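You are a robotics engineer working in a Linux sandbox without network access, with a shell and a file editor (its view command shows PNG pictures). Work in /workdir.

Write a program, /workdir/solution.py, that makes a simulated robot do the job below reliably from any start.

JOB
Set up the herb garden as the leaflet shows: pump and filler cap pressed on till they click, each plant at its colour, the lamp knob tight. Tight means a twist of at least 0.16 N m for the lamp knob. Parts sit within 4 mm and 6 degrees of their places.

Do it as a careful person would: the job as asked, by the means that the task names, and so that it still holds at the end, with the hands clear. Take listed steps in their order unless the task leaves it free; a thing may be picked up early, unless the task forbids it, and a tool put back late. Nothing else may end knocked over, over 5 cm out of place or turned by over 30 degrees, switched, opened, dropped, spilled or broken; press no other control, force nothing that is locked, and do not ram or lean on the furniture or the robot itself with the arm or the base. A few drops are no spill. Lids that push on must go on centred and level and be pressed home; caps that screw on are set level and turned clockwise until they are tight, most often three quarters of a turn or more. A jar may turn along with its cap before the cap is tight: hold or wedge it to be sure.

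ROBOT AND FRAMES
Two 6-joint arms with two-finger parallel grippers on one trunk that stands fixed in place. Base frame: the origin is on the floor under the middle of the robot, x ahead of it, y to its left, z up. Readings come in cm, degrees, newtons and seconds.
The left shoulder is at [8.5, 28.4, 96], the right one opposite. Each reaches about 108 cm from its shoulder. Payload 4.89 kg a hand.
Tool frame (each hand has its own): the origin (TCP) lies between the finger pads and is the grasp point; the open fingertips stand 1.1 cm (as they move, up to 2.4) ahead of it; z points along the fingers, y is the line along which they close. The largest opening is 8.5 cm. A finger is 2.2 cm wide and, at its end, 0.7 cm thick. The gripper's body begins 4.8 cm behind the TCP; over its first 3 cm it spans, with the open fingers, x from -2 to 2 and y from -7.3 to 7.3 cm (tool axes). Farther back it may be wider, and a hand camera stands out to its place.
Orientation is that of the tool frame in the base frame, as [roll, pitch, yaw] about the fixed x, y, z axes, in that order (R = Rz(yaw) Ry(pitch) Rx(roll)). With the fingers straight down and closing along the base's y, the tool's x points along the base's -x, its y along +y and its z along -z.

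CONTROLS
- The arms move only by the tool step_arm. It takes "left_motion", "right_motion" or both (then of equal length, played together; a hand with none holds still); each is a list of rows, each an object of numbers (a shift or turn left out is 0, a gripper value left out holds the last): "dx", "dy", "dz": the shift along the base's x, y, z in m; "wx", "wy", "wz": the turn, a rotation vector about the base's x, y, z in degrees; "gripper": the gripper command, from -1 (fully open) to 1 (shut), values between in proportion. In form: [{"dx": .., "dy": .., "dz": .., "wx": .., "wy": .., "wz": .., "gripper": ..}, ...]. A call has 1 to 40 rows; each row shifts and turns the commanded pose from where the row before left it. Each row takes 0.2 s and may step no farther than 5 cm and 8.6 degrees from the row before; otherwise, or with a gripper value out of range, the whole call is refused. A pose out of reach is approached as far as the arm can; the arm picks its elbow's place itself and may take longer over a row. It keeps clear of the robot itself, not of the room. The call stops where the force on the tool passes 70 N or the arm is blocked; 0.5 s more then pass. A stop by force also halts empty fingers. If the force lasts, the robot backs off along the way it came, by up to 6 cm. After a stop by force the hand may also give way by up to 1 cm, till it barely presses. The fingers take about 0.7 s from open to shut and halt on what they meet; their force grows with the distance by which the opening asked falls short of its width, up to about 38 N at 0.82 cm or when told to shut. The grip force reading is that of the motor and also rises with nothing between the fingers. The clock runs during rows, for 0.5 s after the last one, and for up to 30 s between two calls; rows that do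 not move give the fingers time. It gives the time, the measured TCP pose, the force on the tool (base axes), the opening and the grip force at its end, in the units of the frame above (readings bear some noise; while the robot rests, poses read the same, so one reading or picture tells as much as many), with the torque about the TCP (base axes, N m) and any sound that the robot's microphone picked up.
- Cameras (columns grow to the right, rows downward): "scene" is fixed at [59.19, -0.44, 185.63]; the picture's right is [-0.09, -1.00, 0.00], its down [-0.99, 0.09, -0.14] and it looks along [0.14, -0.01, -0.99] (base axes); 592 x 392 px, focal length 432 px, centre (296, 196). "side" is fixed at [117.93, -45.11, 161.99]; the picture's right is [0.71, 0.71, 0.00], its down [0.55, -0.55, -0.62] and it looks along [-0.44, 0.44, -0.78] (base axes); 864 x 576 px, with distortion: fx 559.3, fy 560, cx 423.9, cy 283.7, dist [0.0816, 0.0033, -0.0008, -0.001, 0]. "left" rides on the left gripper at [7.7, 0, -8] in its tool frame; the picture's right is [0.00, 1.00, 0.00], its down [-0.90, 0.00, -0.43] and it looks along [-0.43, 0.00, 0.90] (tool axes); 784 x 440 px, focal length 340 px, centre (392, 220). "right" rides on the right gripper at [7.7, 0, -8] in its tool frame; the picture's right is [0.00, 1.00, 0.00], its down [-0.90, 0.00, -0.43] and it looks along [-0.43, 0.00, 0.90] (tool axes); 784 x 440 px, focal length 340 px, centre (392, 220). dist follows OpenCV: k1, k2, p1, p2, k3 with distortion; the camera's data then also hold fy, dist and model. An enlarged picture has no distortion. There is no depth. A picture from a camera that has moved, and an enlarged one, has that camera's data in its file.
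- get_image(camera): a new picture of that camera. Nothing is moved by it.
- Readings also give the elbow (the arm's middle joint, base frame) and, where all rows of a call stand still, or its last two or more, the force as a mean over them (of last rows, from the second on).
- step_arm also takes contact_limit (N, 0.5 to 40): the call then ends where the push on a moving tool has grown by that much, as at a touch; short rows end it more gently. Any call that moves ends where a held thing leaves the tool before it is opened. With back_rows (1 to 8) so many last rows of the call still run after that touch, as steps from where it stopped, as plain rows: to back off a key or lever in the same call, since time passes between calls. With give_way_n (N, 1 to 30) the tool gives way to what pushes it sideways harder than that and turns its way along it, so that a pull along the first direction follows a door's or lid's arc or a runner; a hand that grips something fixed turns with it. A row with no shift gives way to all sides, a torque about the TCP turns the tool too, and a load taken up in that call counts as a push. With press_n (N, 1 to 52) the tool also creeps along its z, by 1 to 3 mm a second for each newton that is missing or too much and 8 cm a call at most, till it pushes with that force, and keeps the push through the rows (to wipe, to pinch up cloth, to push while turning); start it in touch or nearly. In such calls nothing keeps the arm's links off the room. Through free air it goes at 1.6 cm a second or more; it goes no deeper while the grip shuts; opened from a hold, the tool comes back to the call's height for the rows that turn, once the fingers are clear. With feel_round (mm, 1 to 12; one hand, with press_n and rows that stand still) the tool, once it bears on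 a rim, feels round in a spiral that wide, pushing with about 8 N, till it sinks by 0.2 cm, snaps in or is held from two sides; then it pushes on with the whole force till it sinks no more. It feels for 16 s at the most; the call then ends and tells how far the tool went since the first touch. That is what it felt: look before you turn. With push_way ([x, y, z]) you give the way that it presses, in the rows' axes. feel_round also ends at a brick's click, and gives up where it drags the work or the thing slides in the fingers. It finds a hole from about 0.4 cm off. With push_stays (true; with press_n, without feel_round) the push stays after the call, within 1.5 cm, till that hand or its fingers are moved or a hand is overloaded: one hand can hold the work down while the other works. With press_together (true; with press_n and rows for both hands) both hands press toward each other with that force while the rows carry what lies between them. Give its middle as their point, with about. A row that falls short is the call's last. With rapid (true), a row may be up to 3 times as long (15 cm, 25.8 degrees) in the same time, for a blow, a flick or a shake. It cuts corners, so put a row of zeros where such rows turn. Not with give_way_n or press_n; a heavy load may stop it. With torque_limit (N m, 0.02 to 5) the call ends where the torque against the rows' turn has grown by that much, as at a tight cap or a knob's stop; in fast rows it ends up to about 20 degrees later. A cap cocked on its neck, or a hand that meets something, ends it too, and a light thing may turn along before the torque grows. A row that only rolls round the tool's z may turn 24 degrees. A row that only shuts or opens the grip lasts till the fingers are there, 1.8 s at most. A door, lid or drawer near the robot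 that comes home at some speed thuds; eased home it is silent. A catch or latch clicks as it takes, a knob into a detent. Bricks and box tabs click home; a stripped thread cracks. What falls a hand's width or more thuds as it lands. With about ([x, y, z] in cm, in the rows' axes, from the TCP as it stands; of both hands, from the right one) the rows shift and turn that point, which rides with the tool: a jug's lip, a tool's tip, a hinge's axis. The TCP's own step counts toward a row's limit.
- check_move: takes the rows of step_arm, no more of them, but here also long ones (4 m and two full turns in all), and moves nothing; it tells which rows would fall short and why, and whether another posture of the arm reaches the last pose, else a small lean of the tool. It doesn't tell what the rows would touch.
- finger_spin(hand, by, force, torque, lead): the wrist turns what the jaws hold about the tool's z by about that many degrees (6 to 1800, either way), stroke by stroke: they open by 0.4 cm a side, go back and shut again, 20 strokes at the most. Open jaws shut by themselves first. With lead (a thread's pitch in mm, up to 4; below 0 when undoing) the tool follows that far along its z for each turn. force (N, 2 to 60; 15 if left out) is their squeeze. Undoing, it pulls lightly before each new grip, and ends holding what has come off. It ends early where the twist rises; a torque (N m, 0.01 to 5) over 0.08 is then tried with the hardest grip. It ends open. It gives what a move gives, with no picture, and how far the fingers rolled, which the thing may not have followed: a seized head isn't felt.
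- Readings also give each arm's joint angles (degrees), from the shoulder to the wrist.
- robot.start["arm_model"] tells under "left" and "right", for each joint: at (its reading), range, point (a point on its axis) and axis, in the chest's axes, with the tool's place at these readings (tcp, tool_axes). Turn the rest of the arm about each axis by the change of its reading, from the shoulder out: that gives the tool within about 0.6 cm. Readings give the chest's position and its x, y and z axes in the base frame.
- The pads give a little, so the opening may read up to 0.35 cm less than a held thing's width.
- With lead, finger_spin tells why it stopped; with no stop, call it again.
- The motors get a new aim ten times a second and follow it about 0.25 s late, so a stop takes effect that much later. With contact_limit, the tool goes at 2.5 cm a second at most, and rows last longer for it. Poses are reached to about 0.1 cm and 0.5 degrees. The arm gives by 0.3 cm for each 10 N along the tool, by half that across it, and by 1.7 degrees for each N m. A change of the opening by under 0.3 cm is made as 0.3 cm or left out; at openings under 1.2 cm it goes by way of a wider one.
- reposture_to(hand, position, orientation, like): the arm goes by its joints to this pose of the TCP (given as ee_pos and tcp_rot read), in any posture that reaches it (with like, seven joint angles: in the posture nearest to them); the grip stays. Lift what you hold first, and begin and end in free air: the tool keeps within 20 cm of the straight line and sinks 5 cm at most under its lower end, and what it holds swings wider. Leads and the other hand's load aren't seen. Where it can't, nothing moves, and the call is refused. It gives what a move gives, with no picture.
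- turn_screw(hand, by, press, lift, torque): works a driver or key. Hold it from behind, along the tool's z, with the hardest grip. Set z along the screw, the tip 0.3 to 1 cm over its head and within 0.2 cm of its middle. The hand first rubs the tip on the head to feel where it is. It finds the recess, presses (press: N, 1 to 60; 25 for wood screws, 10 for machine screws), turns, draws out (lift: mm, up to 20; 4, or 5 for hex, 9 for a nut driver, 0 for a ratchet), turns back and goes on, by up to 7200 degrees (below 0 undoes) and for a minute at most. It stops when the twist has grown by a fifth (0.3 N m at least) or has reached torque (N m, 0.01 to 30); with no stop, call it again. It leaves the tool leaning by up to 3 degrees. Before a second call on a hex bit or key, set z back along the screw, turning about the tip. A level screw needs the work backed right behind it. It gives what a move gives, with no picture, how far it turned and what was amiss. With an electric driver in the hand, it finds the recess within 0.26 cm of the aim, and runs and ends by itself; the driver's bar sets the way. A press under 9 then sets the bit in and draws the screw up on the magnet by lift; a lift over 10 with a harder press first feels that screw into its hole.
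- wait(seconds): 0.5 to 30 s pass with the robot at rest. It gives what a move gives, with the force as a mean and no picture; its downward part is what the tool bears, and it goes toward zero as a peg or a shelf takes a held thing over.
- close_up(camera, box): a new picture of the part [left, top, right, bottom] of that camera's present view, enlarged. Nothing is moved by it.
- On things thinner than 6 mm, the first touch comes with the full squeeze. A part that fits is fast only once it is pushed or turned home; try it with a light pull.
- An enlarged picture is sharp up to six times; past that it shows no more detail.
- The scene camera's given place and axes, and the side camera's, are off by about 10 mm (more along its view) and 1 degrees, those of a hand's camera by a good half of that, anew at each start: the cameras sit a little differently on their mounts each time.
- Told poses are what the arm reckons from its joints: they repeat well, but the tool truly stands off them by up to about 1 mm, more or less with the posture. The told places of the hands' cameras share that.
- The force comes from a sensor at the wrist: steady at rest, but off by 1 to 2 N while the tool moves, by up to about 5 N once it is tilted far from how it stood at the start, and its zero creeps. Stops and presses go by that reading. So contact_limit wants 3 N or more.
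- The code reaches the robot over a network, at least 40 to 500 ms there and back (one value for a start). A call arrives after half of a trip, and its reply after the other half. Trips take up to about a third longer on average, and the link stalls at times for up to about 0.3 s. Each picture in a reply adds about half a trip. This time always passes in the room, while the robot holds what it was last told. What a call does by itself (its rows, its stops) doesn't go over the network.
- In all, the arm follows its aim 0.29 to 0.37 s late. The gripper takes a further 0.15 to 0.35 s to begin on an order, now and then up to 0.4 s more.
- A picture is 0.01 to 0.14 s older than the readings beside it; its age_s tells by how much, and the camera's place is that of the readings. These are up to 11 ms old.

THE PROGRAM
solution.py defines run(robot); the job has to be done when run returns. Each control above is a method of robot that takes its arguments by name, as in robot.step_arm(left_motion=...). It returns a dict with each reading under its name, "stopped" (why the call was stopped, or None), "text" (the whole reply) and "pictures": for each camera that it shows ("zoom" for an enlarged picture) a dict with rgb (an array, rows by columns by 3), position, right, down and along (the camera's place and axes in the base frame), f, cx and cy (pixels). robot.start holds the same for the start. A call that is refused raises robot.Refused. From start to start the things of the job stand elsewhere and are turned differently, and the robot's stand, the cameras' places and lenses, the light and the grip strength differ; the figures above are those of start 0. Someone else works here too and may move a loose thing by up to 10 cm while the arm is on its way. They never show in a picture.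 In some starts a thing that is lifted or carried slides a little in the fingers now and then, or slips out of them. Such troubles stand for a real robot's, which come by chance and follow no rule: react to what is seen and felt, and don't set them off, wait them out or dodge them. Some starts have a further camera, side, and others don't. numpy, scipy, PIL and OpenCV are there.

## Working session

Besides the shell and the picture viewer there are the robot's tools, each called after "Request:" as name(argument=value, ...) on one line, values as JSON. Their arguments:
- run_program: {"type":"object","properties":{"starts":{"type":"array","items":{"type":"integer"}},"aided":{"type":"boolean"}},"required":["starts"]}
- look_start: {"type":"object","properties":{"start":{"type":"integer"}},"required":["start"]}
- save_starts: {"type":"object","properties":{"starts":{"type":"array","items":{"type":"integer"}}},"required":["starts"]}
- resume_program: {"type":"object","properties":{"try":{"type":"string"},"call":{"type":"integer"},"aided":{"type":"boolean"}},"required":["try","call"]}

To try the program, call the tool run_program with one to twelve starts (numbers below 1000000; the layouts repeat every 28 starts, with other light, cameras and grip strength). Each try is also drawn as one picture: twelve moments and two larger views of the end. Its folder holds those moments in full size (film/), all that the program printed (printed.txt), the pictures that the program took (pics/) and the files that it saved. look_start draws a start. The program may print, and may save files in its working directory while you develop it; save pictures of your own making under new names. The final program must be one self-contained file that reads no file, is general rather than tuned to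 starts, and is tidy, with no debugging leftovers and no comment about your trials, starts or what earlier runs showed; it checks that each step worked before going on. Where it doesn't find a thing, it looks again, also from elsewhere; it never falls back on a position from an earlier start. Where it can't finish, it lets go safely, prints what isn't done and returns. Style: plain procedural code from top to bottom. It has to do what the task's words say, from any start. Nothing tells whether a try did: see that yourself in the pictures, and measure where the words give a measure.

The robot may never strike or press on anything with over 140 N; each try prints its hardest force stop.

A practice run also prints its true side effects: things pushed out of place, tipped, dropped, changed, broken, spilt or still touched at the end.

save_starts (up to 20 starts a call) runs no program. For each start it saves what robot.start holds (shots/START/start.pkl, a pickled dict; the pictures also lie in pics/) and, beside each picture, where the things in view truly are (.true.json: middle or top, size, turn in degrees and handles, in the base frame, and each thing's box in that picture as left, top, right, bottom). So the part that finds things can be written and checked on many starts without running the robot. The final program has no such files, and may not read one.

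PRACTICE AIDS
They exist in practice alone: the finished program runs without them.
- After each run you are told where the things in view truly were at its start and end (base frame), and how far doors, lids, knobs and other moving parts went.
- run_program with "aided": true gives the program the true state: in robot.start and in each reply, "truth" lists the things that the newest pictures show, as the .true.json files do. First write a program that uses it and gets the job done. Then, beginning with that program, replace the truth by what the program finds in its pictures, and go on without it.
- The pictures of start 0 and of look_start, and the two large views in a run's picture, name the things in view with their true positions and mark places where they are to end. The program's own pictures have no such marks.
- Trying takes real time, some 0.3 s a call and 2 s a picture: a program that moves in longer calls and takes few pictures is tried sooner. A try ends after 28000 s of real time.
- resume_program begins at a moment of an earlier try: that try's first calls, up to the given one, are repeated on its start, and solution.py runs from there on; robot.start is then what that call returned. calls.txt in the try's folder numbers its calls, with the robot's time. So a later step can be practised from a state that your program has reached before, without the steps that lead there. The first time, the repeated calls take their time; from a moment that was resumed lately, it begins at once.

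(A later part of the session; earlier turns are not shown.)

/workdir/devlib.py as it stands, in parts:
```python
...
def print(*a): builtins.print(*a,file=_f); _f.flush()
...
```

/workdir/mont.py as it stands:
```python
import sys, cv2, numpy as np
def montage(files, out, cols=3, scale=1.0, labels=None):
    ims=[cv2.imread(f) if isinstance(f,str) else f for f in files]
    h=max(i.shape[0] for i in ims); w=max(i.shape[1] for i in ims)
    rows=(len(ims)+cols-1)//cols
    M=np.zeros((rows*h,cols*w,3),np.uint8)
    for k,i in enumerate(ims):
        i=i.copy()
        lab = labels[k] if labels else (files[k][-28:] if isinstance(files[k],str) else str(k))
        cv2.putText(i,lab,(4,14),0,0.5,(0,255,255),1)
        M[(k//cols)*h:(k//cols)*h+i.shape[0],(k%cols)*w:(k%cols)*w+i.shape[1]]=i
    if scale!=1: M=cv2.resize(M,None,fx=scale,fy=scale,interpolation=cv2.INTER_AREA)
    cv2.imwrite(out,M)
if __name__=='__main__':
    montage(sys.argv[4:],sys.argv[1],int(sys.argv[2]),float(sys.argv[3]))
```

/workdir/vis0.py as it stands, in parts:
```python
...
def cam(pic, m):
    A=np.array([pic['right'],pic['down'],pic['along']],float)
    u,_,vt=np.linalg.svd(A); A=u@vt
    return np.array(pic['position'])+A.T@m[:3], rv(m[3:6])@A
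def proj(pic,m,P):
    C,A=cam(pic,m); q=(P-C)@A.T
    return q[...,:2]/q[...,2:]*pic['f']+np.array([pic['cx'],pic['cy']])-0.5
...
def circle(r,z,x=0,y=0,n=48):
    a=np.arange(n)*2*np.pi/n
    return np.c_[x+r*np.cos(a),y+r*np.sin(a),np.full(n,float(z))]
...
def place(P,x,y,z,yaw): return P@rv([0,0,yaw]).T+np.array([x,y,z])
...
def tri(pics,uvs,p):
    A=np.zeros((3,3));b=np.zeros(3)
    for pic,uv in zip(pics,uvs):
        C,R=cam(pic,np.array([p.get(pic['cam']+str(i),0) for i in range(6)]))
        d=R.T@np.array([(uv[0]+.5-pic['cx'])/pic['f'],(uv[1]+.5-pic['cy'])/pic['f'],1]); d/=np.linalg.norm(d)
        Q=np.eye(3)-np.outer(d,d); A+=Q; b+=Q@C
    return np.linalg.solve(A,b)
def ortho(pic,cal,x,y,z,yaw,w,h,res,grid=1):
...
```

```bash
cd /workdir; d=$(ls -d runs/* | tail -1); echo $d; grep -v "^go.*stop None" $d/out.txt | cut -c1-230; python3 - <<EOF
import pickle,cv2
from mont import montage
L=pickle.load(open('$d/log.pkl','rb'))
def m(ids,out): montage([L[i]['rgb'][:,:,::-1] for i in ids],out,2,0.8,[f"{i} {L[i]['tag']}" for i in ids])
m(range(len(L)),'v/a.png')
EOF
```

```text
runs/006_start0
grip right 0 -> 2.91 37.9 [69.59, 4.69, 77.12] [-0.4, -0.1, 2.5] None
    [69.66, 4.65, 77.94] [-0.6, 0.1, -2.2] [0.01, -0.08, -0.01] 2.91 None
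    [69.55, 4.64, 79.05] [-0.7, -0.4, -2.1] [0.09, -0.11, -0.01] 2.91 None
    [69.59, 4.66, 80.09] [-0.2, -0.1, -1.7] [0.04, -0.02, -0.02] 2.91 None
    [69.61, 4.66, 81.03] [-0.8, 0.7, -2.1] [-0.06, -0.1, -0.04] 2.91 None
    [69.62, 4.67, 82.03] [-0.8, -0.5, -2.3] [0.09, -0.12, 0.0] 2.91 None
    [69.55, 4.69, 87.09] [-0.9, 0.5, -3.1] [-0.04, -0.15, -0.03] 2.91 None
go right [87.52  3.72 84.1 ] err [0.02 0.03 1.34] [0.09 0.04 0.12] F [-1.4, 0.2, 0.7] stop stopped in row 22 (right hand): the force on the tool changed by as much as was asked; the commanded pose now lies on the row's line, as fa
    [87.54, 3.75, 85.44] [-1.4, 0.2, 0.7] [0.01, -0.07, 0.02] 2.91 None
    [72.46, 3.7, 85.37] [-1.0, 0.8, -2.1] [-0.08, -0.15, -0.04] 2.91 None
grip right 5.4 -> 5.43 0.1 [72.45, 3.73, 85.42] [-0.3, 0.4, -0.1] None
```

View /workdir/v/a.png

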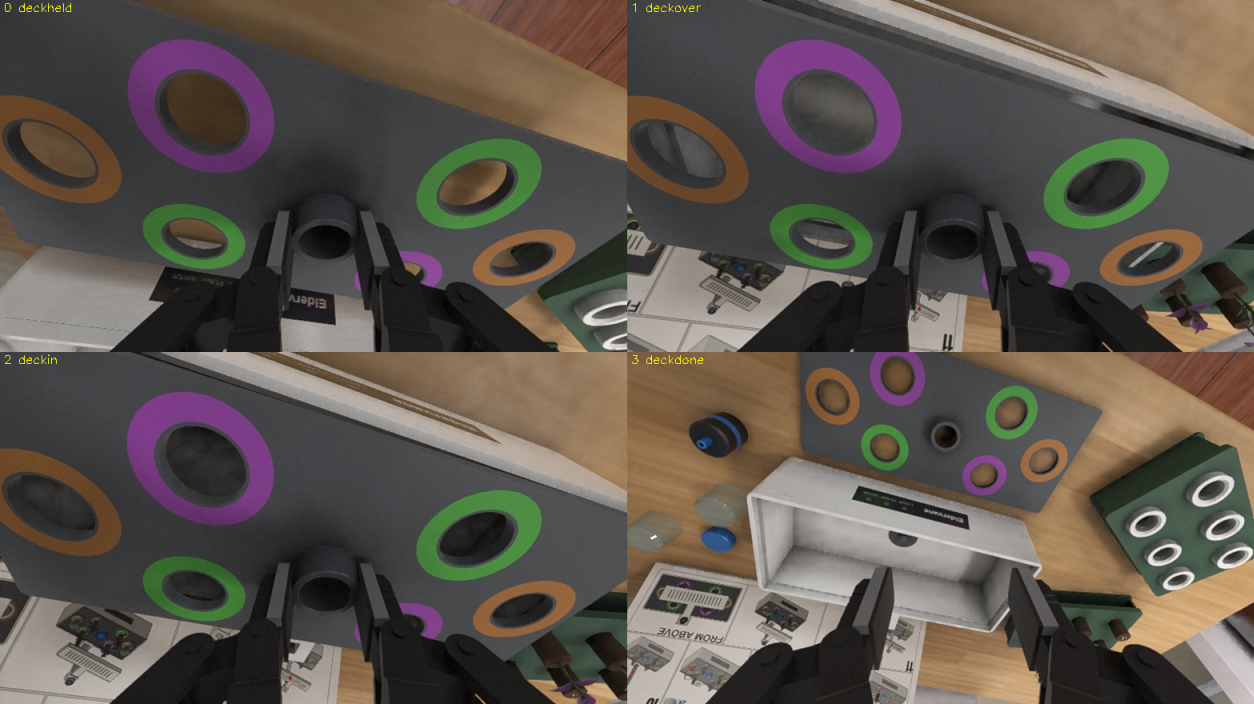

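```bash
cd /workdir; cat > m5.py <<'EOF'
from vis0 import *
from mont import montage
import json
np.set_printoptions(precision=2,suppress=True,linewidth=200)
L=pickle.load(open('runs/004_start0/log.pkl','rb'))
cal=pickle.load(open('cal4.pkl','rb'))
def col(pic,P,m=np.zeros(6)):
    uv=np.round(proj(pic,m,np.array(P,float))).astype(int); H,W=pic['rgb'].shape[:2]
    ok=(uv[:,0]>=0)&(uv[:,0]<W)&(uv[:,1]>=0)&(uv[:,1]<H)
    return np.median(pic['rgb'][uv[ok,1],uv[ok,0]],0).astype(int) if ok.any() else None
for i in (0,1,3,5,7,41,43,44):
    m=np.array([cal[L[i]['cam']+str(k)] for k in range(6)])
    print(i,col(L[i],place(circle(1,0,4.5,-11),69.6,4.7,74.6,2.3),m),col(L[i],place(circle(2.1,0,-3.6,5.8),69.6,4.7,74.6,2.3),m),L[i]['rgb'].mean().round())
for s in range(14):
    d=pickle.load(open(f'shots/{s}/start.pkl','rb'))
    t=json.load(open(f'shots/{s}/pics/000_scene.true.json'))['things']; k=t[0]
    out=[]
    for c in('scene','left','right'):
        pic=d['pictures'][c]
        g=np.array([[x,y,74] for x in range(62,100,2) for y in range(-50,60,2)],float)
        uv=np.round(proj(pic,np.zeros(6),g)).astype(int); H,W=pic['rgb'].shape[:2]
        ok=(uv[:,0]>=0)&(uv[:,0]<W)&(uv[:,1]>=0)&(uv[:,1]<H); c_=pic['rgb'][uv[ok,1],uv[ok,0]].astype(float)
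        n=(c_[:,0]-c_[:,2])/(c_.sum(1)+1); w=np.median(c_[n>.15],0); gr=np.median(c_[(abs(n)<.07)&(c_.sum(1)>w.sum())],0)
        out+=[w.astype(int),(gr/gr[1]).round(2),int(gr[1])]
    o=ortho(d['pictures']['scene'],{},95,-55,74,0,30,40,4,0).astype(float); n=np.median((o[...,2]-o[...,0])/(o.sum(2)+1),0)
    print(s,*out,'edge',-40-np.argmax(n<.1)/4)
a=ortho(L[14],cal,94.5,4.2,82.25,4.5,7,5,110,.5); b=ortho(L[11],cal,94.5,4.2,82.25,4.5,7,5,110,.5)
montage([a,b],'v/a.png',2)
print(tri([L[36],L[38]],[t for t in [((1042-662.7)*1.183,(1251-1116)*1.183),(439*1.183,(1606-1488)*1.183)]],cal), tri([L[36],L[40]],[((1045-662.7)*1.183,(1434-1116)*1.183),((1643-1325.3)*1.183,(1822-1488)*1.183)],cal), tri([L[36],L[40]],[((1318-662.7)*1.183,(1435-1116)*1.183),((1860-1325.3)*1.183,(1824-1488)*1.183)],cal))
EOF
python3 m5.py
```

```text
0 [61 61 63] [ 70 130  60] 87.0
1 [63 64 66] [ 72 129  63] 86.0
3 [69 69 71] [ 71 133  61] 92.0
5 [65 66 68] [ 67 126  56] 91.0
7 None None 98.0
41 [49 49 50] [ 78 143  67] 78.0
43 [55 56 57] [ 82 147  72] 83.0
44 [72 72 74] [ 86 167  72] 102.0
0 [101  74  49] [1.08 1.   0.96] 120 [156 122  85] [1.03 1.   0.97] 151 [136 104  71] [1.03 1.   0.97] 159 edge -55.5
1 [118  87  57] [1.08 1.   0.94] 139 [111  92  63] [0.99 1.   0.98] 139 [124  98  66] [1.   1.   0.97] 145 edge -55.25
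2 [116  91  61] [1.   1.   0.95] 145 [149 120  83] [0.99 1.   0.98] 170 [123  95  63] [1.04 1.   0.94] 154 edge -53.25
3 [108  83  55] [1.02 1.   0.95] 131 [138 110  77] [1.01 1.   0.97] 140 [115  95  65] [0.97 1.   0.98] 145 edge -56.75
4 [109  86  59] [1.02 1.   0.95] 125 [130 104  70] [1.   1.   0.97] 151 [107  85  58] [0.99 1.   0.98] 142 edge -55.0
5 [114  92  63] [1.   1.   0.97] 133 [141 112  78] [1. 1. 1.] 154 [122  95  64] [1.   1.   0.97] 143 edge -57.25
6 [93 72 47] [1.01 1.   0.96] 112 [132 105  72] [1.01 1.   0.96] 126 [103  79  52] [1.02 1.   0.97] 122 edge -58.5
7 [109  83  56] [1.02 1.   0.96] 130 [141 102  68] [1.1  1.   0.93] 141 [127  99  66] [1.03 1.   0.95] 153 edge -57.25
8 [104  76  50] [1.08 1.   0.93] 112 [153 120  82] [1.04 1.   0.97] 162 [121  92  61] [1.04 1.   0.95] 141 edge -59.75
9 [93 76 51] [0.96 1.   0.97] 118 [126 100  72] [1.01 1.   0.98] 127 [116  89  58] [1.03 1.   0.96] 137 edge -56.25
10 [103  81  55] [0.99 1.   0.98] 129 [128 103  70] [1.01 1.   0.95] 140 [99 78 51] [1.01 1.   0.96] 129 edge -57.25
11 [126 103  71] [0.98 1.   0.99] 159 [145 116  80] [1.03 1.   0.99] 147 [138 108  74] [1.02 1.   0.97] 163 edge -54.25
12 [118  91  62] [1.01 1.   0.95] 140 [114  86  57] [1.03 1.   0.94] 119 [120  83  51] [2.08 1.   1.85] 65 edge -58.25
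13 [120  92  62] [1.03 1.   0.95] 138 [136 106  71] [1.03 1.   0.97] 147 [111  85  58] [1.04 1.   0.96] 133 edge -40.0
[106.31 -28.57  74.66] [120.23 -27.66 100.45] [110.92   7.01 100.39]
```

View /workdir/v/a.png

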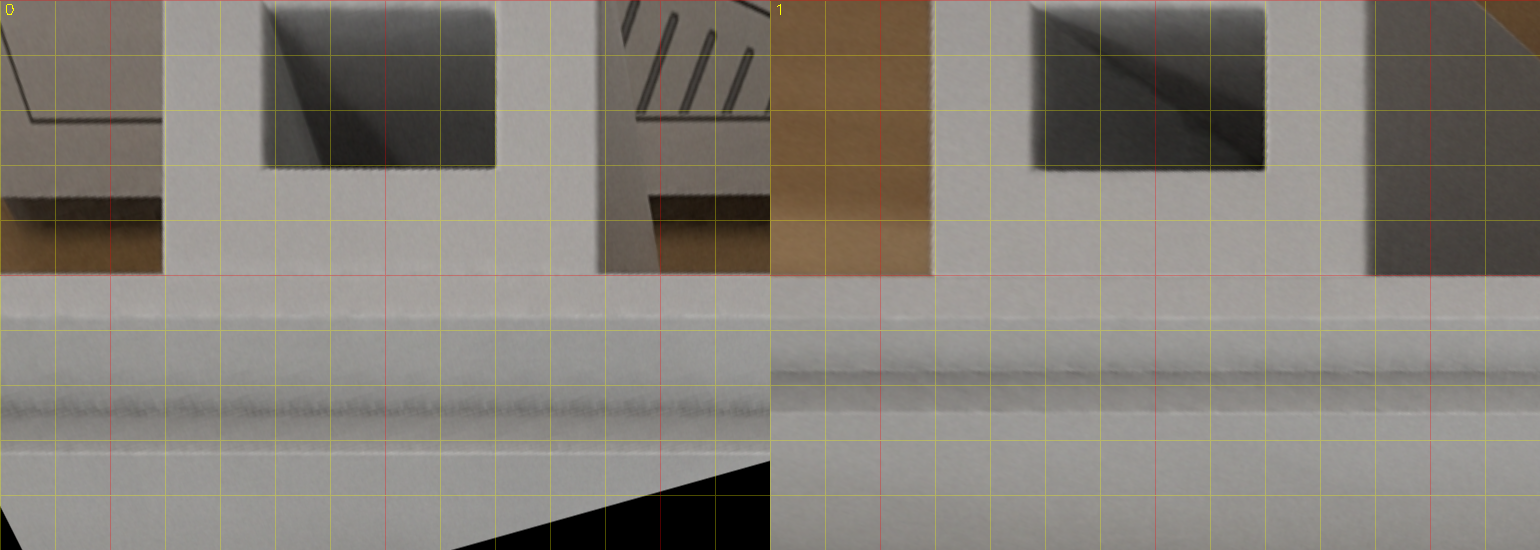

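```bash
cd /workdir; mkdir -p src
cat > src/a_shapes.py <<'EOF'
"""Set up the herb garden in the leaflet's order.

Lengths are in cm, angles in degrees, and a pose is a 4 x 4 matrix in the base frame. Each part has a model of its
shape and colours, with the origin at the middle of its foot. A part is found by sliding that model over a picture
and measured by fitting its outline to the picture's edges.
"""
import cv2
import numpy as np
from scipy.optimize import least_squares
from scipy.spatial.transform import Rotation

X, Y, Z = np.eye(3)


class Trouble(Exception):
    """A step did not go as it should."""


# ---------------------------------------------------------------- geometry

def frame(position=(0, 0, 0), turn=(0, 0, 0)):
    """The pose at this position, turned by this rotation vector."""
    pose = np.eye(4)
    pose[:3, :3] = Rotation.from_rotvec(np.radians(turn)).as_matrix()
    pose[:3, 3] = position
    return pose


def upright(position, yaw=0.0):
    return frame(position, yaw * Z)


def shifted(pose, shift):
    return frame(shift) @ pose


def turned(pose, turn, pivot):
    return frame(pivot, turn) @ frame(-np.asarray(pivot)) @ pose


def carry(pose, points):
    return np.asarray(points, float) @ pose[:3, :3].T + pose[:3, 3]


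def inverse(pose):
    return np.linalg.inv(pose)


def yaw_of(pose):
    return np.degrees(np.arctan2(pose[1, 0], pose[0, 0]))


def tilt_of(pose):
    return np.degrees(np.arccos(np.clip(pose[2, 2], -1, 1)))


def difference(start, goal):
    """The shift and the turn that lead from one pose to another."""
    turn = Rotation.from_matrix(goal[:3, :3] @ start[:3, :3].T).as_rotvec()
    return goal[:3, 3] - start[:3, 3], np.degrees(turn)


def between(start, goal, stride, swing):
    """Poses on the straight way to the goal, at most a stride and a swing apart."""
    shift, turn = difference(start, goal)
    count = int(np.ceil(max(np.linalg.norm(shift) / stride, np.linalg.norm(turn) / swing, 1)))
    return [shifted(turned(start, turn * k / count, start[:3, 3]), shift * k / count) for k in range(1, count + 1)]


def disc(radius, *heights, x=0.0, y=0.0):
    angle = np.radians(np.arange(0, 360, 7.5))
    return np.array([(x + radius * np.cos(a), y + radius * np.sin(a), z) for z in heights for a in angle])


def slab(depth, width, *heights, x=0.0, y=0.0, corner=0.0):
    """The outline of a box with rounded corners."""
    points = []
    for z in heights:
        for quarter, (sx, sy) in enumerate([(1, 1), (-1, 1), (-1, -1), (1, -1)]):
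            for a in np.radians(90 * quarter + np.linspace(0, 90, 5 if corner else 1)):
                points.append((x + sx * (depth / 2 - corner) + corner * np.cos(a),
                               y + sy * (width / 2 - corner) + corner * np.sin(a), z))
    return np.array(points)


# ---------------------------------------------------------------- the parts

TABLE_HEIGHT = 74.0
TANK_TOP, SEAT_TOP, PEG_TOP, LEDGE = 8.3, 0.8, 1.55, 7.7
SOCKET_X, SOCKET_FLOOR = 8.7, 4.3
DECK_TOP, NECK_TOP, CAP_FOOT = 0.6, 2.2, 1.0
FLANGE, BASKET_TOP, PLUG_TOP, PLUG_FOOT = 4.0, 4.8, 5.6, 0.2
SHOULDER, TENON_TOP, STUD_TOP = 17.4, 19.2, 20.3
HUB_TOP, KNOB_TOP = 1.8, 1.4
BASKET_RACK_TOP, PLANT_RACK_TOP, BLOCK_TOP, HOLDER_FLOOR = 4.5, 3.4, 3.6, 0.4
RINGS = [((0, -11.5), "orange"), ((3.6, -5.8), "green"), ((-3.6, -5.8), "purple"),
         ((3.6, 5.8), "purple"), ((-3.6, 5.8), "green"), ((0, 11.5), "orange")]
RACK_HOLES = [(x, y) for y in (-6.2, 0, 6.2) for x in (-3.1, 3.1)]

# A colour: the weights of red, green and blue that show its edges, and its ranges of warmth, tint and brightness.
COLOURS = {
    "wood": ((1, 0, -1), (0.14, 0.36), (-0.045, 0.08), (32, 220)),
    "white": ((-0.3, 0, 1), (-0.08, 0.08), (-0.07, 0.07), (88, 400)),
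    "grey": ((-1, 0, 1), (-0.07, 0.06), (-0.07, 0.07), (36, 115)),
    "black": ((-1, 0, 0), (-0.10, 0.22), (-0.07, 0.06), (-50, 50)),
    "hollow": ((-0.3, -0.4, -0.3), (-0.10, 0.25), (-0.07, 0.07), (-50, 92)),
    "blue": ((-1, 0, 1), (-1, -0.13), (-0.25, 0.15), (10, 400)),
    "rack": ((-1, 1, 0), (-0.12, 0.08), (0.06, 0.28), (10, 120)),
    "green": ((-0.5, 1, -0.5), (-0.12, 0.2), (0.25, 1), (15, 400)),
    "purple": ((0.5, -1, 0.5), (-0.15, 0.13), (-1, -0.14), (15, 400)),
    "orange": ((1, 0, -1), (0.24, 1), (-0.2, -0.01), (40, 400)),
    "soil": ((1, -1, 0), (0.05, 0.3), (-0.17, -0.03), (5, 80)),
    "glass": ((-1, 0, 1.9), (-0.04, 0.145), (-0.02, 0.1), (45, 170)),
    "metal": ((-1, 0, 1.9), (-0.04, 0.17), (-0.05, 0.05), (45, 400)),
}

# A look: convex pieces from the lowest to the highest, each with its colour and whether its area and its edge count.
PLUG = [(np.r_[disc(0.8, 0), disc(1.05, 3.0)], "soil", "area edge"),
        (np.r_[disc(1.05, 3.0), disc(1.1, PLUG_TOP - 0.1), disc(1.0, PLUG_TOP)], "soil", "area edge")]
LOOKS = {
    "leaflet": [(np.r_[slab(0, 42, 0.4), slab(0, 42, 26.5, x=14)], "white", "area")],
    "tank": [(slab(3.4, 3.95, 0, TANK_TOP, x=SOCKET_X), "white", "area"),
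             (slab(14, 30, 0.1, TANK_TOP, corner=0.6), "white", "area edge"),
             (slab(1.47, 2.11, TANK_TOP, x=SOCKET_X), "hollow", "area edge")],
    "seat": [(disc(2.0, SEAT_TOP), "hollow", "area edge")],
    "socket": [(slab(1.47, 2.11, TANK_TOP, x=SOCKET_X), "hollow", "area edge")],
    "deck": [(slab(13, 29, DECK_TOP), "grey", "area")]
    + [(disc(2.55, DECK_TOP, x=x, y=y), colour, "area edge") for (x, y), colour in RINGS]
    + [(disc(1.75, DECK_TOP, x=x, y=y), None, "") for (x, y), _ in RINGS]
    + [(disc(1.85, DECK_TOP, NECK_TOP + 0.3), None, "")],
    "basket rack": [(slab(12.4, 19, 0, BASKET_RACK_TOP), None, ""),
                    (slab(12.4, 19, BASKET_RACK_TOP, corner=0.6), "rack", "area edge")]
    + [(disc(1.9, BASKET_RACK_TOP, BASKET_RACK_TOP + 0.8, x=x, y=y), None, "") for x, y in RACK_HOLES],
    "plant rack": [(slab(12.4, 19, 0, PLANT_RACK_TOP), None, ""),
                   (slab(12.4, 19, PLANT_RACK_TOP, corner=0.6), "rack", "area edge")]
    + [(disc(1.2, PLANT_RACK_TOP, 6, x=x, y=y), None, "") for x, y in RACK_HOLES],
    "block": [(slab(6.5, 6.5, 0.1, BLOCK_TOP, corner=0.6), "rack", "area edge"),
              (slab(1.9, 2.3, BLOCK_TOP, STUD_TOP), None, "")],
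    "pump": [(np.r_[disc(1.8, 0.05, 3.15), disc(1.6, 3.35)], "black", "area edge"),
             (disc(0.4, 3.35, 4.33), "blue", "area edge")],
    "cap": [(np.r_[disc(1.83, 0.03, 1.32), disc(1.68, 1.47)], "blue", "area edge")],
    "basket": [(np.r_[disc(1.05, 0), disc(1.5, FLANGE)], "white", "area"),
               (disc(1.8, FLANGE, BASKET_TOP), "white", "area edge"),
               (disc(1.3, BASKET_TOP), None, "")],
    "seed plug": PLUG,
    "basil": PLUG + [(disc(1.7, 7.0, 8.4), "purple", "area")],
    "rosemary": PLUG + [(np.r_[disc(0.9, 6.6), disc(0.6, 10.8)], "green", "area")],
    "dome": [(np.r_[disc(2.15, 0, 3.4), disc(1.85, 3.7)], "glass", "edge"), (disc(1.9, 3.6), "glass", "area")],
    "post": [(slab(1.4, 2.0, 0, SHOULDER), "metal", "area edge"),
             (slab(1.0, 1.4, SHOULDER, TENON_TOP), "metal", "area edge"),
             (disc(0.3, TENON_TOP, STUD_TOP), "metal", "area edge")],
    "lamp": [(slab(5.6, 23, 0.2, 1.4, x=-8.7, corner=0.5), "white", "area"),
             (slab(5, 2.6, 0.2, 1.6, x=-3.9), "white", "area"),
             (slab(3.0, 3.4, 0.1, HUB_TOP - 0.05, corner=0.4), "white", "area"),
             (slab(1.06, 1.46, HUB_TOP), "hollow", "area edge")]
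    + [(slab(3.22, 0.2, 1.6, x=-8.7, y=y), "hollow", "edge") for y in np.arange(-9, 9.1, 1.2)],
    "knob": [(disc(1.38, 0.1, KNOB_TOP), "black", "area edge"), (disc(0.32, KNOB_TOP), "black", "edge")],
}

# The room that a part takes: boxes as middle x, y, half depth, half width, added radius, foot and top.
SOLIDS = {
    "leaflet": [(x + 8, 0, 8, 21, 0, 0, 1.87 * x + 3) for x in np.arange(0, 14, 2.0)],
    "tank": [(x, 0, 0.4, 15, 0, 0, TANK_TOP) for x in (-6.6, 6.6)]
    + [(0, y, 7, 0.4, 0, 0, TANK_TOP) for y in (-14.6, 14.6)] + [(SOCKET_X, 0, 1.7, 2, 0, 0, TANK_TOP)],
    "deck": [(0, 0, 6.5, 14.5, 0, 0, DECK_TOP), (0, 0, 0, 0, 1.5, 0, NECK_TOP)],
    "basket rack": [(0, 0, 6.2, 9.5, 0, 0, BASKET_RACK_TOP)],
    "plant rack": [(0, 0, 6.2, 9.5, 0, 0, PLANT_RACK_TOP)],
    "block": [(0, 0, 2.7, 2.7, 0.6, 0, BLOCK_TOP)],
    "pump": [(0, 0, 0, 0, 1.8, 0, 3.35), (0, 0, 0, 0, 0.4, 3.35, 4.35)],
    "cap": [(0, 0, 0, 0, 1.83, 0, 1.5)],
    "basket": [(0, 0, 0, 0, 1.4, 0, FLANGE), (0, 0, 0, 0, 1.8, FLANGE, BASKET_TOP)],
    "seed plug": [(0, 0, 0, 0, 1.1, 0, PLUG_TOP)],
    "basil": [(0, 0, 0, 0, 1.1, 0, PLUG_TOP), (0, 0, 0, 0, 1.7, 7.0, 8.8)],
    "rosemary": [(0, 0, 0, 0, 1.1, 0, PLUG_TOP), (0, 0, 0, 0, 0.9, PLUG_TOP, 10.6)],
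    "dome": [(0, 0, 0, 0, 2.2, 0, 3.7)],
    "post": [(0, 0, 0.7, 1.0, 0, 0, TENON_TOP), (0, 0, 0, 0, 0.3, TENON_TOP, STUD_TOP)],
    "lamp": [(-8.7, 0, 2.8, 11.5, 0, 0, 1.6), (-3.7, 0, 2.3, 1.3, 0, 0, 1.6), (0, 0, 1.5, 1.7, 0, 0, HUB_TOP)],
    "knob": [(0, 0, 0, 0, 1.4, 0, KNOB_TOP)],
}

# What is known so far.
now = {}        # the robot and its latest readings
things = {}     # name: pose of each thing that stands somewhere
held = {}       # hand: name of the part that it holds, and that part's pose in the tool frame
gains = {}      # camera: factors that even out its colour cast and brightness
mounts = {}     # camera: shift and turn by which it sits off its told place
table = {}      # its front and right edge, and its height as each hand measures it


def kind(name):
    """'basket 3' is a 'basket'."""
    return name.rstrip(" 0123456789")


EOF
cat > src/b_vision.py <<'EOF'
# ---------------------------------------------------------------- pictures

def project(view, points, mount=None):
    """The pixels at which the view shows these points."""
    mount = mounts.get(view["camera"], np.zeros(6)) if mount is None else mount
    local = (carry(view["from_base"], points) - mount[:3]) @ frame(turn=mount[3:])[:3, :3].T
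    return local[..., :2] / np.maximum(local[..., 2:], 0.5) * view["f"] + view["centre"]


def eye(view):
    return carry(inverse(view["from_base"]), mounts.get(view["camera"], np.zeros(6))[:3])


def fingertip(width):
    """How far the fingertips stand ahead of the TCP at this opening."""
    return np.sqrt(5.715 ** 2 - (width / 2 - 0.6) ** 2) - 3.28


def fill(image, pixels, value=1):
    hull = cv2.convexHull(np.clip(pixels, -8000, 8000).astype(np.float32))
    cv2.fillConvexPoly(image, np.round(hull * 8).astype(np.int32), value, shift=3)


def make_view(camera, shown):
    """A picture, ready for measuring: even colours, the camera's data, and a mask of what the fingers leave free."""
    u, _, v = np.linalg.svd(np.array([shown["right"], shown["down"], shown["along"]], float))
    place = frame(shown["position"])
    place[:3, :3] = (u @ v).T
    rgb = cv2.GaussianBlur(np.asarray(shown["rgb"], np.float32), (0, 0), 0.7)
    if camera not in gains:
        red, green, blue = rgb.reshape(-1, 3).T + 1
        wood = (red > 1.1 * green) & (red < 1.5 * green) & (green > 1.25 * blue) & (green > 50)
        gains[camera] = np.array([125, 97, 65]) / np.median(rgb.reshape(-1, 3)[wood], axis=0)
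    view = {"camera": camera, "from_base": inverse(place), "f": shown["f"],
            "centre": np.array([shown["cx"], shown["cy"]]) - 0.5,
            "rgb": rgb * gains[camera].astype(np.float32), "free": np.ones(rgb.shape[:2], np.uint8)}
    if camera != "scene":
        half, tip = now[camera + "_width"] / 2, fingertip(now[camera + "_width"])
        margin = 0.12 if camera in mounts else 0.8
        pad = [(y, z) for y in (half - margin, half + 0.8 + margin) for z in (tip + margin, tip - 4.2)]
        link = [(half, tip - 4.0), (half + 2.9 + margin, tip - 2.7 + margin), (half + 5.5, -5.5), (half / 2, -5.5)]
        for side in (-1, 1):
            for outline, depth in ((pad + [(half + 1.7 + margin, tip - 3.5)], 1.1), (link, 1.4)):
                points = [(x, side * y, z) for y, z in outline for x in (-depth - margin, depth + margin)]
                fill(view["free"], project(view, carry(tool(camera), points)), 0)
    return view


def picture(camera):
    return make_view(camera, now["robot"].get_image(camera=camera)["pictures"][camera])


def enlarged(view, points):
    """A new, enlarged picture of the part of this view in which the points lie."""
    size = np.array(view["free"].shape[::-1])
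    pixels = np.clip(project(view, points), 0, size)
    half = size / 2 * np.clip(np.max(np.ptp(pixels, axis=0) / size), 0.2, 1)
    middle = np.clip((pixels.min(axis=0) + pixels.max(axis=0)) / 2, half, size - half)
    box = [int(v) for v in np.r_[middle - half, middle + half]]
    return make_view(view["camera"], now["robot"].close_up(camera=view["camera"], box=box)["pictures"]["zoom"])


def outline(name, pose, margin=0.0):
    """Points all over the surface of a thing's solids."""
    points = []
    for x, y, hx, hy, radius, foot, top in SOLIDS[kind(name)]:
        heights = np.linspace(foot, top + margin, int((top - foot) / 2) + 2)
        rim = disc(radius + margin, 0)[::4] if radius + margin else np.zeros((1, 3))
        for px in np.linspace(x - hx, x + hx, int(np.ceil(hx)) + 1):
            for py in np.linspace(y - hy, y + hy, int(np.ceil(hy)) + 1):
                points += [rim + (px, py, z) for z in heights]
    return carry(pose, np.concatenate(points))


def without(view, names):
    """The view with these known things blanked out."""
    free = view["free"].copy()
    for name in names:
        for points, _, _ in LOOKS[kind(name)]:
            fill(free, project(view, carry(things[name], points)), 0)
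    return {**view, "free": free}


def likeness(rgb, colour):
    """How well each pixel has this colour, from 0 to 1."""
    red, green, blue = np.moveaxis(rgb, -1, 0)
    total = red + green + blue + 15
    values = ((red - blue) / total, (2 * green - red - blue) / total, total / 3 - 5)
    result = np.ones(total.shape, np.float32)
    for value, (low, high), soft in zip(values, COLOURS[colour][1:], (0.04, 0.04, 14)):
        result *= np.clip(np.minimum(value - low, high - value) / soft + 0.5, 0, 1)
    return result


def pieces(look, pose, floor):
    """The pieces of a look, in the part's frame, as far as they stand above the floor that hides the rest."""
    for points, colour, use in look:
        heights = carry(pose, points)[:, 2]
        if heights.max() > floor + 0.2:
            yield points + np.outer(np.maximum(floor - heights, 0), pose[2, :3]), colour, use


def top_view(view, corner, size, per_cm):
    """The picture laid out on a level plane (rows along x, columns along y), and where it is valid."""
    grid = np.mgrid[0:size[0], 0:size[1], 0:1].transpose(1, 2, 3, 0)[:, :, 0] / per_cm + corner
    pixels = project(view, grid).astype(np.float32)
    return (cv2.remap(view["rgb"], pixels, None, cv2.INTER_LINEAR),
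            cv2.remap(view["free"], pixels, None, cv2.INTER_NEAREST).astype(np.float32))


def slide(view, look, poses, reach, floor, ground):
    """Slide the look, in each of these poses, over the view. Gives the best score and pose at every shift."""
    middle, camera = poses[0][:3, 3], eye(view)
    main = next(carry(poses[0], points) for points, _, use in pieces(look, poses[0], floor) if "area" in use)
    level = min(main[:, 2].max(), camera[2] - 4)
    per_cm = float(np.clip(70 / np.ptp(main, axis=0).max(), 3, 8 if max(reach) < 20 else 5))
    drawn = []
    for pose in poses:
        rays = [(carry(pose, points) - camera, colour, use) for points, colour, use in pieces(look, pose, floor)]
        drawn.append([((camera + ray * (level - camera[2]) / np.minimum(ray[:, 2:], -3) - middle)[:, :2] * per_cm,
                       colour, use) for ray, colour, use in rays])
    band = max(2, int(0.8 * per_cm))
    spots = np.concatenate([spots for shapes in drawn for spots, _, use in shapes if "area" in use])
    low = np.floor(spots.min(axis=0)).astype(int) - band - 1
    size = np.ceil(spots.max(axis=0)).astype(int) + band + 2 - low
    steps = np.round(np.array(reach) * per_cm).astype(int)
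    rgb, valid = top_view(view, np.r_[middle[:2] + (low - steps) / per_cm, level], size + 2 * steps, per_cm)
    colours = sorted({colour for _, colour, use in drawn[0] if "area" in use})
    masks = {colour: likeness(rgb, colour) * valid for colour in colours + [ground] * bool(ground)}

    def mean(colour, area):
        area = area.astype(np.float32)
        seen = cv2.matchTemplate(valid, area, cv2.TM_CCORR)
        return cv2.matchTemplate(masks[colour], area, cv2.TM_CCORR) / np.maximum(seen, 0.5 * area.sum() + 1)

    scores = []
    kernel = cv2.getStructuringElement(cv2.MORPH_ELLIPSE, (2 * band + 1, 2 * band + 1))
    for shapes in drawn:
        labels = np.zeros(size, np.uint8)
        for spots, colour, use in shapes:
            fill(labels, (spots - low)[:, ::-1], colours.index(colour) + 1 if "area" in use else 99)
        total, weights = 0.0, 1e-6
        for label, colour in enumerate(colours, 1):
            inside = (labels == label).astype(np.uint8)
            around = (cv2.dilate(inside, kernel) > inside) & (labels < 99)
            weight = inside.sum() ** 0.25
            total, weights = total + weight * (mean(colour, inside) - mean(colour, around)), weights + weight
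        score = total / weights
        if ground:
            body = (labels > 0).astype(np.uint8)
            score = score * (0.4 + 0.6 * mean(ground, cv2.dilate(body, kernel) > body))
        scores.append(score)
    return np.max(scores, axis=0), np.argmax(scores, axis=0), steps, per_cm


def search(view, look, poses, reach, floor=0.0, ground=None, count=1):
    """The places within reach of these poses where the view shows the look best, each as score and pose."""
    scores, best, steps, per_cm = slide(view, look, poses, reach, floor, ground)
    found = []
    for _ in range(count):
        peak = np.unravel_index(np.argmax(scores), scores.shape)
        shift = np.r_[(peak - steps) / per_cm, 0]
        if max(reach) > 2 and np.linalg.norm(shift) > 1:
            found += search(view, look, [shifted(pose, shift) for pose in poses], (2, 2), floor, ground)
        else:
            found.append((float(scores[peak]), shifted(poses[best[peak]], shift)))
        cv2.circle(scores, (int(peak[1]), int(peak[0])), int(3 * per_cm), -1, -1)
    return sorted(found, key=lambda entry: -entry[0])


def edges(view, look, pose, floor, leeway):
    """Points on the look's outlines, their outward directions in the picture, and the nearest edges that it shows.

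    Also gives for each point whether an edge was seen, and the size of a cm in pixels there."""
    shapes = [(points, cv2.convexHull(project(view, carry(pose, points)).astype(np.float32), returnPoints=False)[:, 0],
               colour, use) for points, colour, use in pieces(look, pose, floor)]
    rims = [project(view, carry(pose, points[hull])).astype(np.float32) for points, hull, _, _ in shapes]
    rows = []
    for index, (points, hull, colour, use) in enumerate(shapes):
        if "edge" not in use or len(hull) < 3:
            continue
        free = view["free"].copy()
        for other, (_, _, other_colour, other_use) in enumerate(shapes):
            if other > index and other_use != "area" or other < index and other_colour == colour and "area" in use:
                fill(free, rims[other], 0)
        sides = np.roll(rims[index], -1, axis=0) - rims[index]
        lengths = np.linalg.norm(sides, axis=1) + 1e-6
        ends = np.cumsum(lengths)
        along = np.linspace(0, ends[-1], int(np.clip(ends[-1] / 4, 12, 160)) * 2 + 1)[1::2]
        k = np.searchsorted(ends, along)
        share = ((ends[k] - along) / lengths[k])[:, None]
        model = points[hull[k]] * share + points[np.roll(hull, -1)[k]] * (1 - share)
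        tangent = sides[k] / lengths[k, None]
        normal = tangent[:, ::-1] * (1, -1)
        pixels = project(view, carry(pose, model))
        scale = view["f"] / np.maximum(carry(view["from_base"] @ pose, model)[:, 2], 1)
        span = np.ceil(np.clip(leeway * np.median(scale), 2, 40))
        offsets = np.arange(-span - 1, span + 1.1, 0.5)
        line = pixels[:, None] + offsets[None, :, None] * normal[:, None]
        channel = view["rgb"] @ np.array(COLOURS[colour][0], np.float32)
        profile = np.mean([cv2.remap(channel, (line + d * tangent[:, None]).astype(np.float32), None, cv2.INTER_LINEAR,
                                     borderMode=cv2.BORDER_REPLICATE) for d in (-1.3, 0, 1.3)], axis=0)
        drop = profile[:, :-2] - profile[:, 2:]
        top = np.argmax(drop[:, 1:-1] * np.exp(-0.5 * (offsets[2:-2] / span) ** 2), axis=1) + 1
        before, at, after = (drop[np.arange(len(top)), top + d] for d in (-1, 0, 1))
        offset = offsets[top + 1] + np.clip(0.25 * (before - after) / np.minimum(before - 2 * at + after, -1e-6), -0.5, 0.5)
        near = (pixels[:, None] + np.array([-2, 2])[None, :, None] * normal[:, None]).astype(np.float32)
        shown = cv2.remap(free, near, None, cv2.INTER_NEAREST).all(axis=1)
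        rows.append(np.c_[model, normal, pixels + offset[:, None] * normal, at > 1.5, scale][shown])
    rows = np.concatenate(rows) if rows else np.zeros((0, 9))
    return rows[:, :3], rows[:, 3:5], rows[:, 5:7], rows[:, 7] > 0, rows[:, 8]


def fit(views, look, pose, shifts, turns=(), floor=0.0, leeway=0.5, pivot=None, calibrate=False):
    """Shift and turn the pose, along and about these axes, till the look's outlines lie on the views' edges.

    Gives the pose and the share of the outline that agrees. To calibrate, the camera's mount is fitted as well."""
    camera = views[0]["camera"]
    pivot = pose[:3, 3] if pivot is None else pivot
    shifts, turns = np.reshape(shifts, (-1, 3)), np.reshape(turns, (-1, 3))
    values = np.zeros(len(shifts) + len(turns))
    if calibrate:
        values = np.r_[values, mounts.setdefault(camera, np.zeros(6))]
    stiffness = np.r_[np.full(len(shifts), 1.0), np.full(len(values) - len(shifts), 0.1)]

    def posed(values):
        turn = values[len(shifts):len(shifts) + len(turns)] @ turns
        return shifted(turned(pose, turn, pivot), values[:len(shifts)] @ shifts)

    def misses(values):
        now_at, mount = posed(values), values[-6:] if calibrate else None
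        return np.concatenate([np.sum((project(view, carry(now_at, model), mount) - pixels) * normal, axis=1)
                               for view, (model, normal, pixels, _, _) in zip(views, found)])

    for width in np.geomspace(leeway, 0.08, 5):
        found = [edges(view, look, posed(values), floor, width) for view in views]
        seen, scale = (np.concatenate([entry[k] for entry in found]) for k in (3, 4))
        if seen.sum() < 12:
            return pose, 0.0
        values = least_squares(lambda v: np.r_[misses(v)[seen], stiffness * v], values, loss="cauchy", max_nfev=12,
                               f_scale=max(0.5, 0.25 * width * np.median(scale))).x
        if calibrate:
            mounts[camera] = values[-6:]
    return posed(values), float(np.mean(seen & (np.abs(misses(values)) < np.maximum(0.8, 0.04 * scale))))


EOF
cat > t1.py <<'EOF'
exec(open('src/a_shapes.py').read()+open('src/b_vision.py').read())
import pickle,sys,time,json
from mont import montage
def overlay(view,items,floor=0):
    im=np.clip(view['rgb'][:,:,::-1]*1.2,0,255).astype(np.uint8).copy()
    im[view['free']==0]=im[view['free']==0]//2+np.array([40,0,0],np.uint8)
    for look,pose in items:
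        for pts,c,use in pieces(look,pose,floor):
            if use: cv2.polylines(im,[np.round(cv2.convexHull(project(view,carry(pose,pts)).astype(np.float32))*16).astype(np.int32)],True,(0,0,255),1,cv2.LINE_AA,4)
    return im
if __name__=='__main__':
    L=pickle.load(open('runs/004_start0/log.pkl','rb')); L5=pickle.load(open('runs/005_start0/log.pkl','rb'))
    def V(p):
        T=frame(p['tcp']); T[:3,:3]=p['R']; globals()['tool']=lambda h:T; now[p['cam']+'_width']=p['width']; return make_view(p['cam'],p)
    vs=[V(L[i]) for i in (5,0,1,2,3)]
    t=time.time()
    s,p=search(vs[0],LOOKS['deck'],[upright([72,0,74],a) for a in range(-30,31,4)],(12,12))[0]; print(s,p[:3,3],yaw_of(p),time.time()-t)
    p,q=fit(vs,LOOKS['deck'],p,[X,Y,Z],[Z],leeway=1.0,calibrate=True); print(q,p[:3,3],yaw_of(p),mounts,time.time()-t)
    ims=[]
    for i,n,pos,yaws in [(7,'tank',[90,0,74],range(-30,31,4)),(28,'lamp',[75,-27,74],range(-30,31,4)),(38,'block',[90,-35,74],range(-45,45,5)),(28,'pump',[80,-20,74],[0]),(28,'knob',[80,-30,74],[0]),(36,'dome',[95,-20,74],[0]),(36,'cap',[95,-20,74],[0])]:
        v=V(L[i]); t=time.time()
        s,p=search(v,LOOKS[n],[upright(pos,a) for a in yaws],(12,12),ground='wood',count=2)[0]
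        p2,q=fit([v],LOOKS[n],p,[X,Y],[Z] if len(yaws)>1 else [])
        print(n,round(s,2),p[:2,3].round(2),round(q,2),p2[:2,3].round(2),round(yaw_of(p2),2),round(time.time()-t,2)); ims.append(overlay(v,[(LOOKS[n],p2)]))
    ims+=[overlay(V(L5[i]),[]) for i in (0,6)]
    montage(ims,'v/a.png',3,.8)
EOF
python3 t1.py
```

```text
0.7040380534003328 [69.66666667  5.33333333 74.        ] 2.0 0.7405736446380615
1.0 [69.58898687  4.67811311 73.98735828] 2.281247408066976 {'right': array([-0.48215867, -0.0069948 , -0.35138826,  0.12029033,  0.11037772,
        0.26167015])} 1.2852413654327393
tank 0.46 [87.25  3.88] 0.8 [87.51  3.75] 4.48 2.93
lamp 0.72 [ 73.4  -30.19] 0.99 [ 73.47 -30.12] -1.99 0.83
block 0.88 [ 92.38 -36.5 ] 0.56 [ 92.35 -36.53] -37.74 0.46
pump 0.74 [ 81.12 -17.62] 0.94 [ 81.16 -17.65] 0.0 0.08
knob 0.91 [ 84.62 -34.  ] 1.0 [ 84.65 -33.97] 0.0 0.07
dome 0.99 [ 90.38 -17.88] 0.53 [ 90.48 -17.86] 0.0 0.07
cap 0.78 [ 97.88 -19.5 ] 1.0 [ 97.81 -19.54] 0.0 0.06
```

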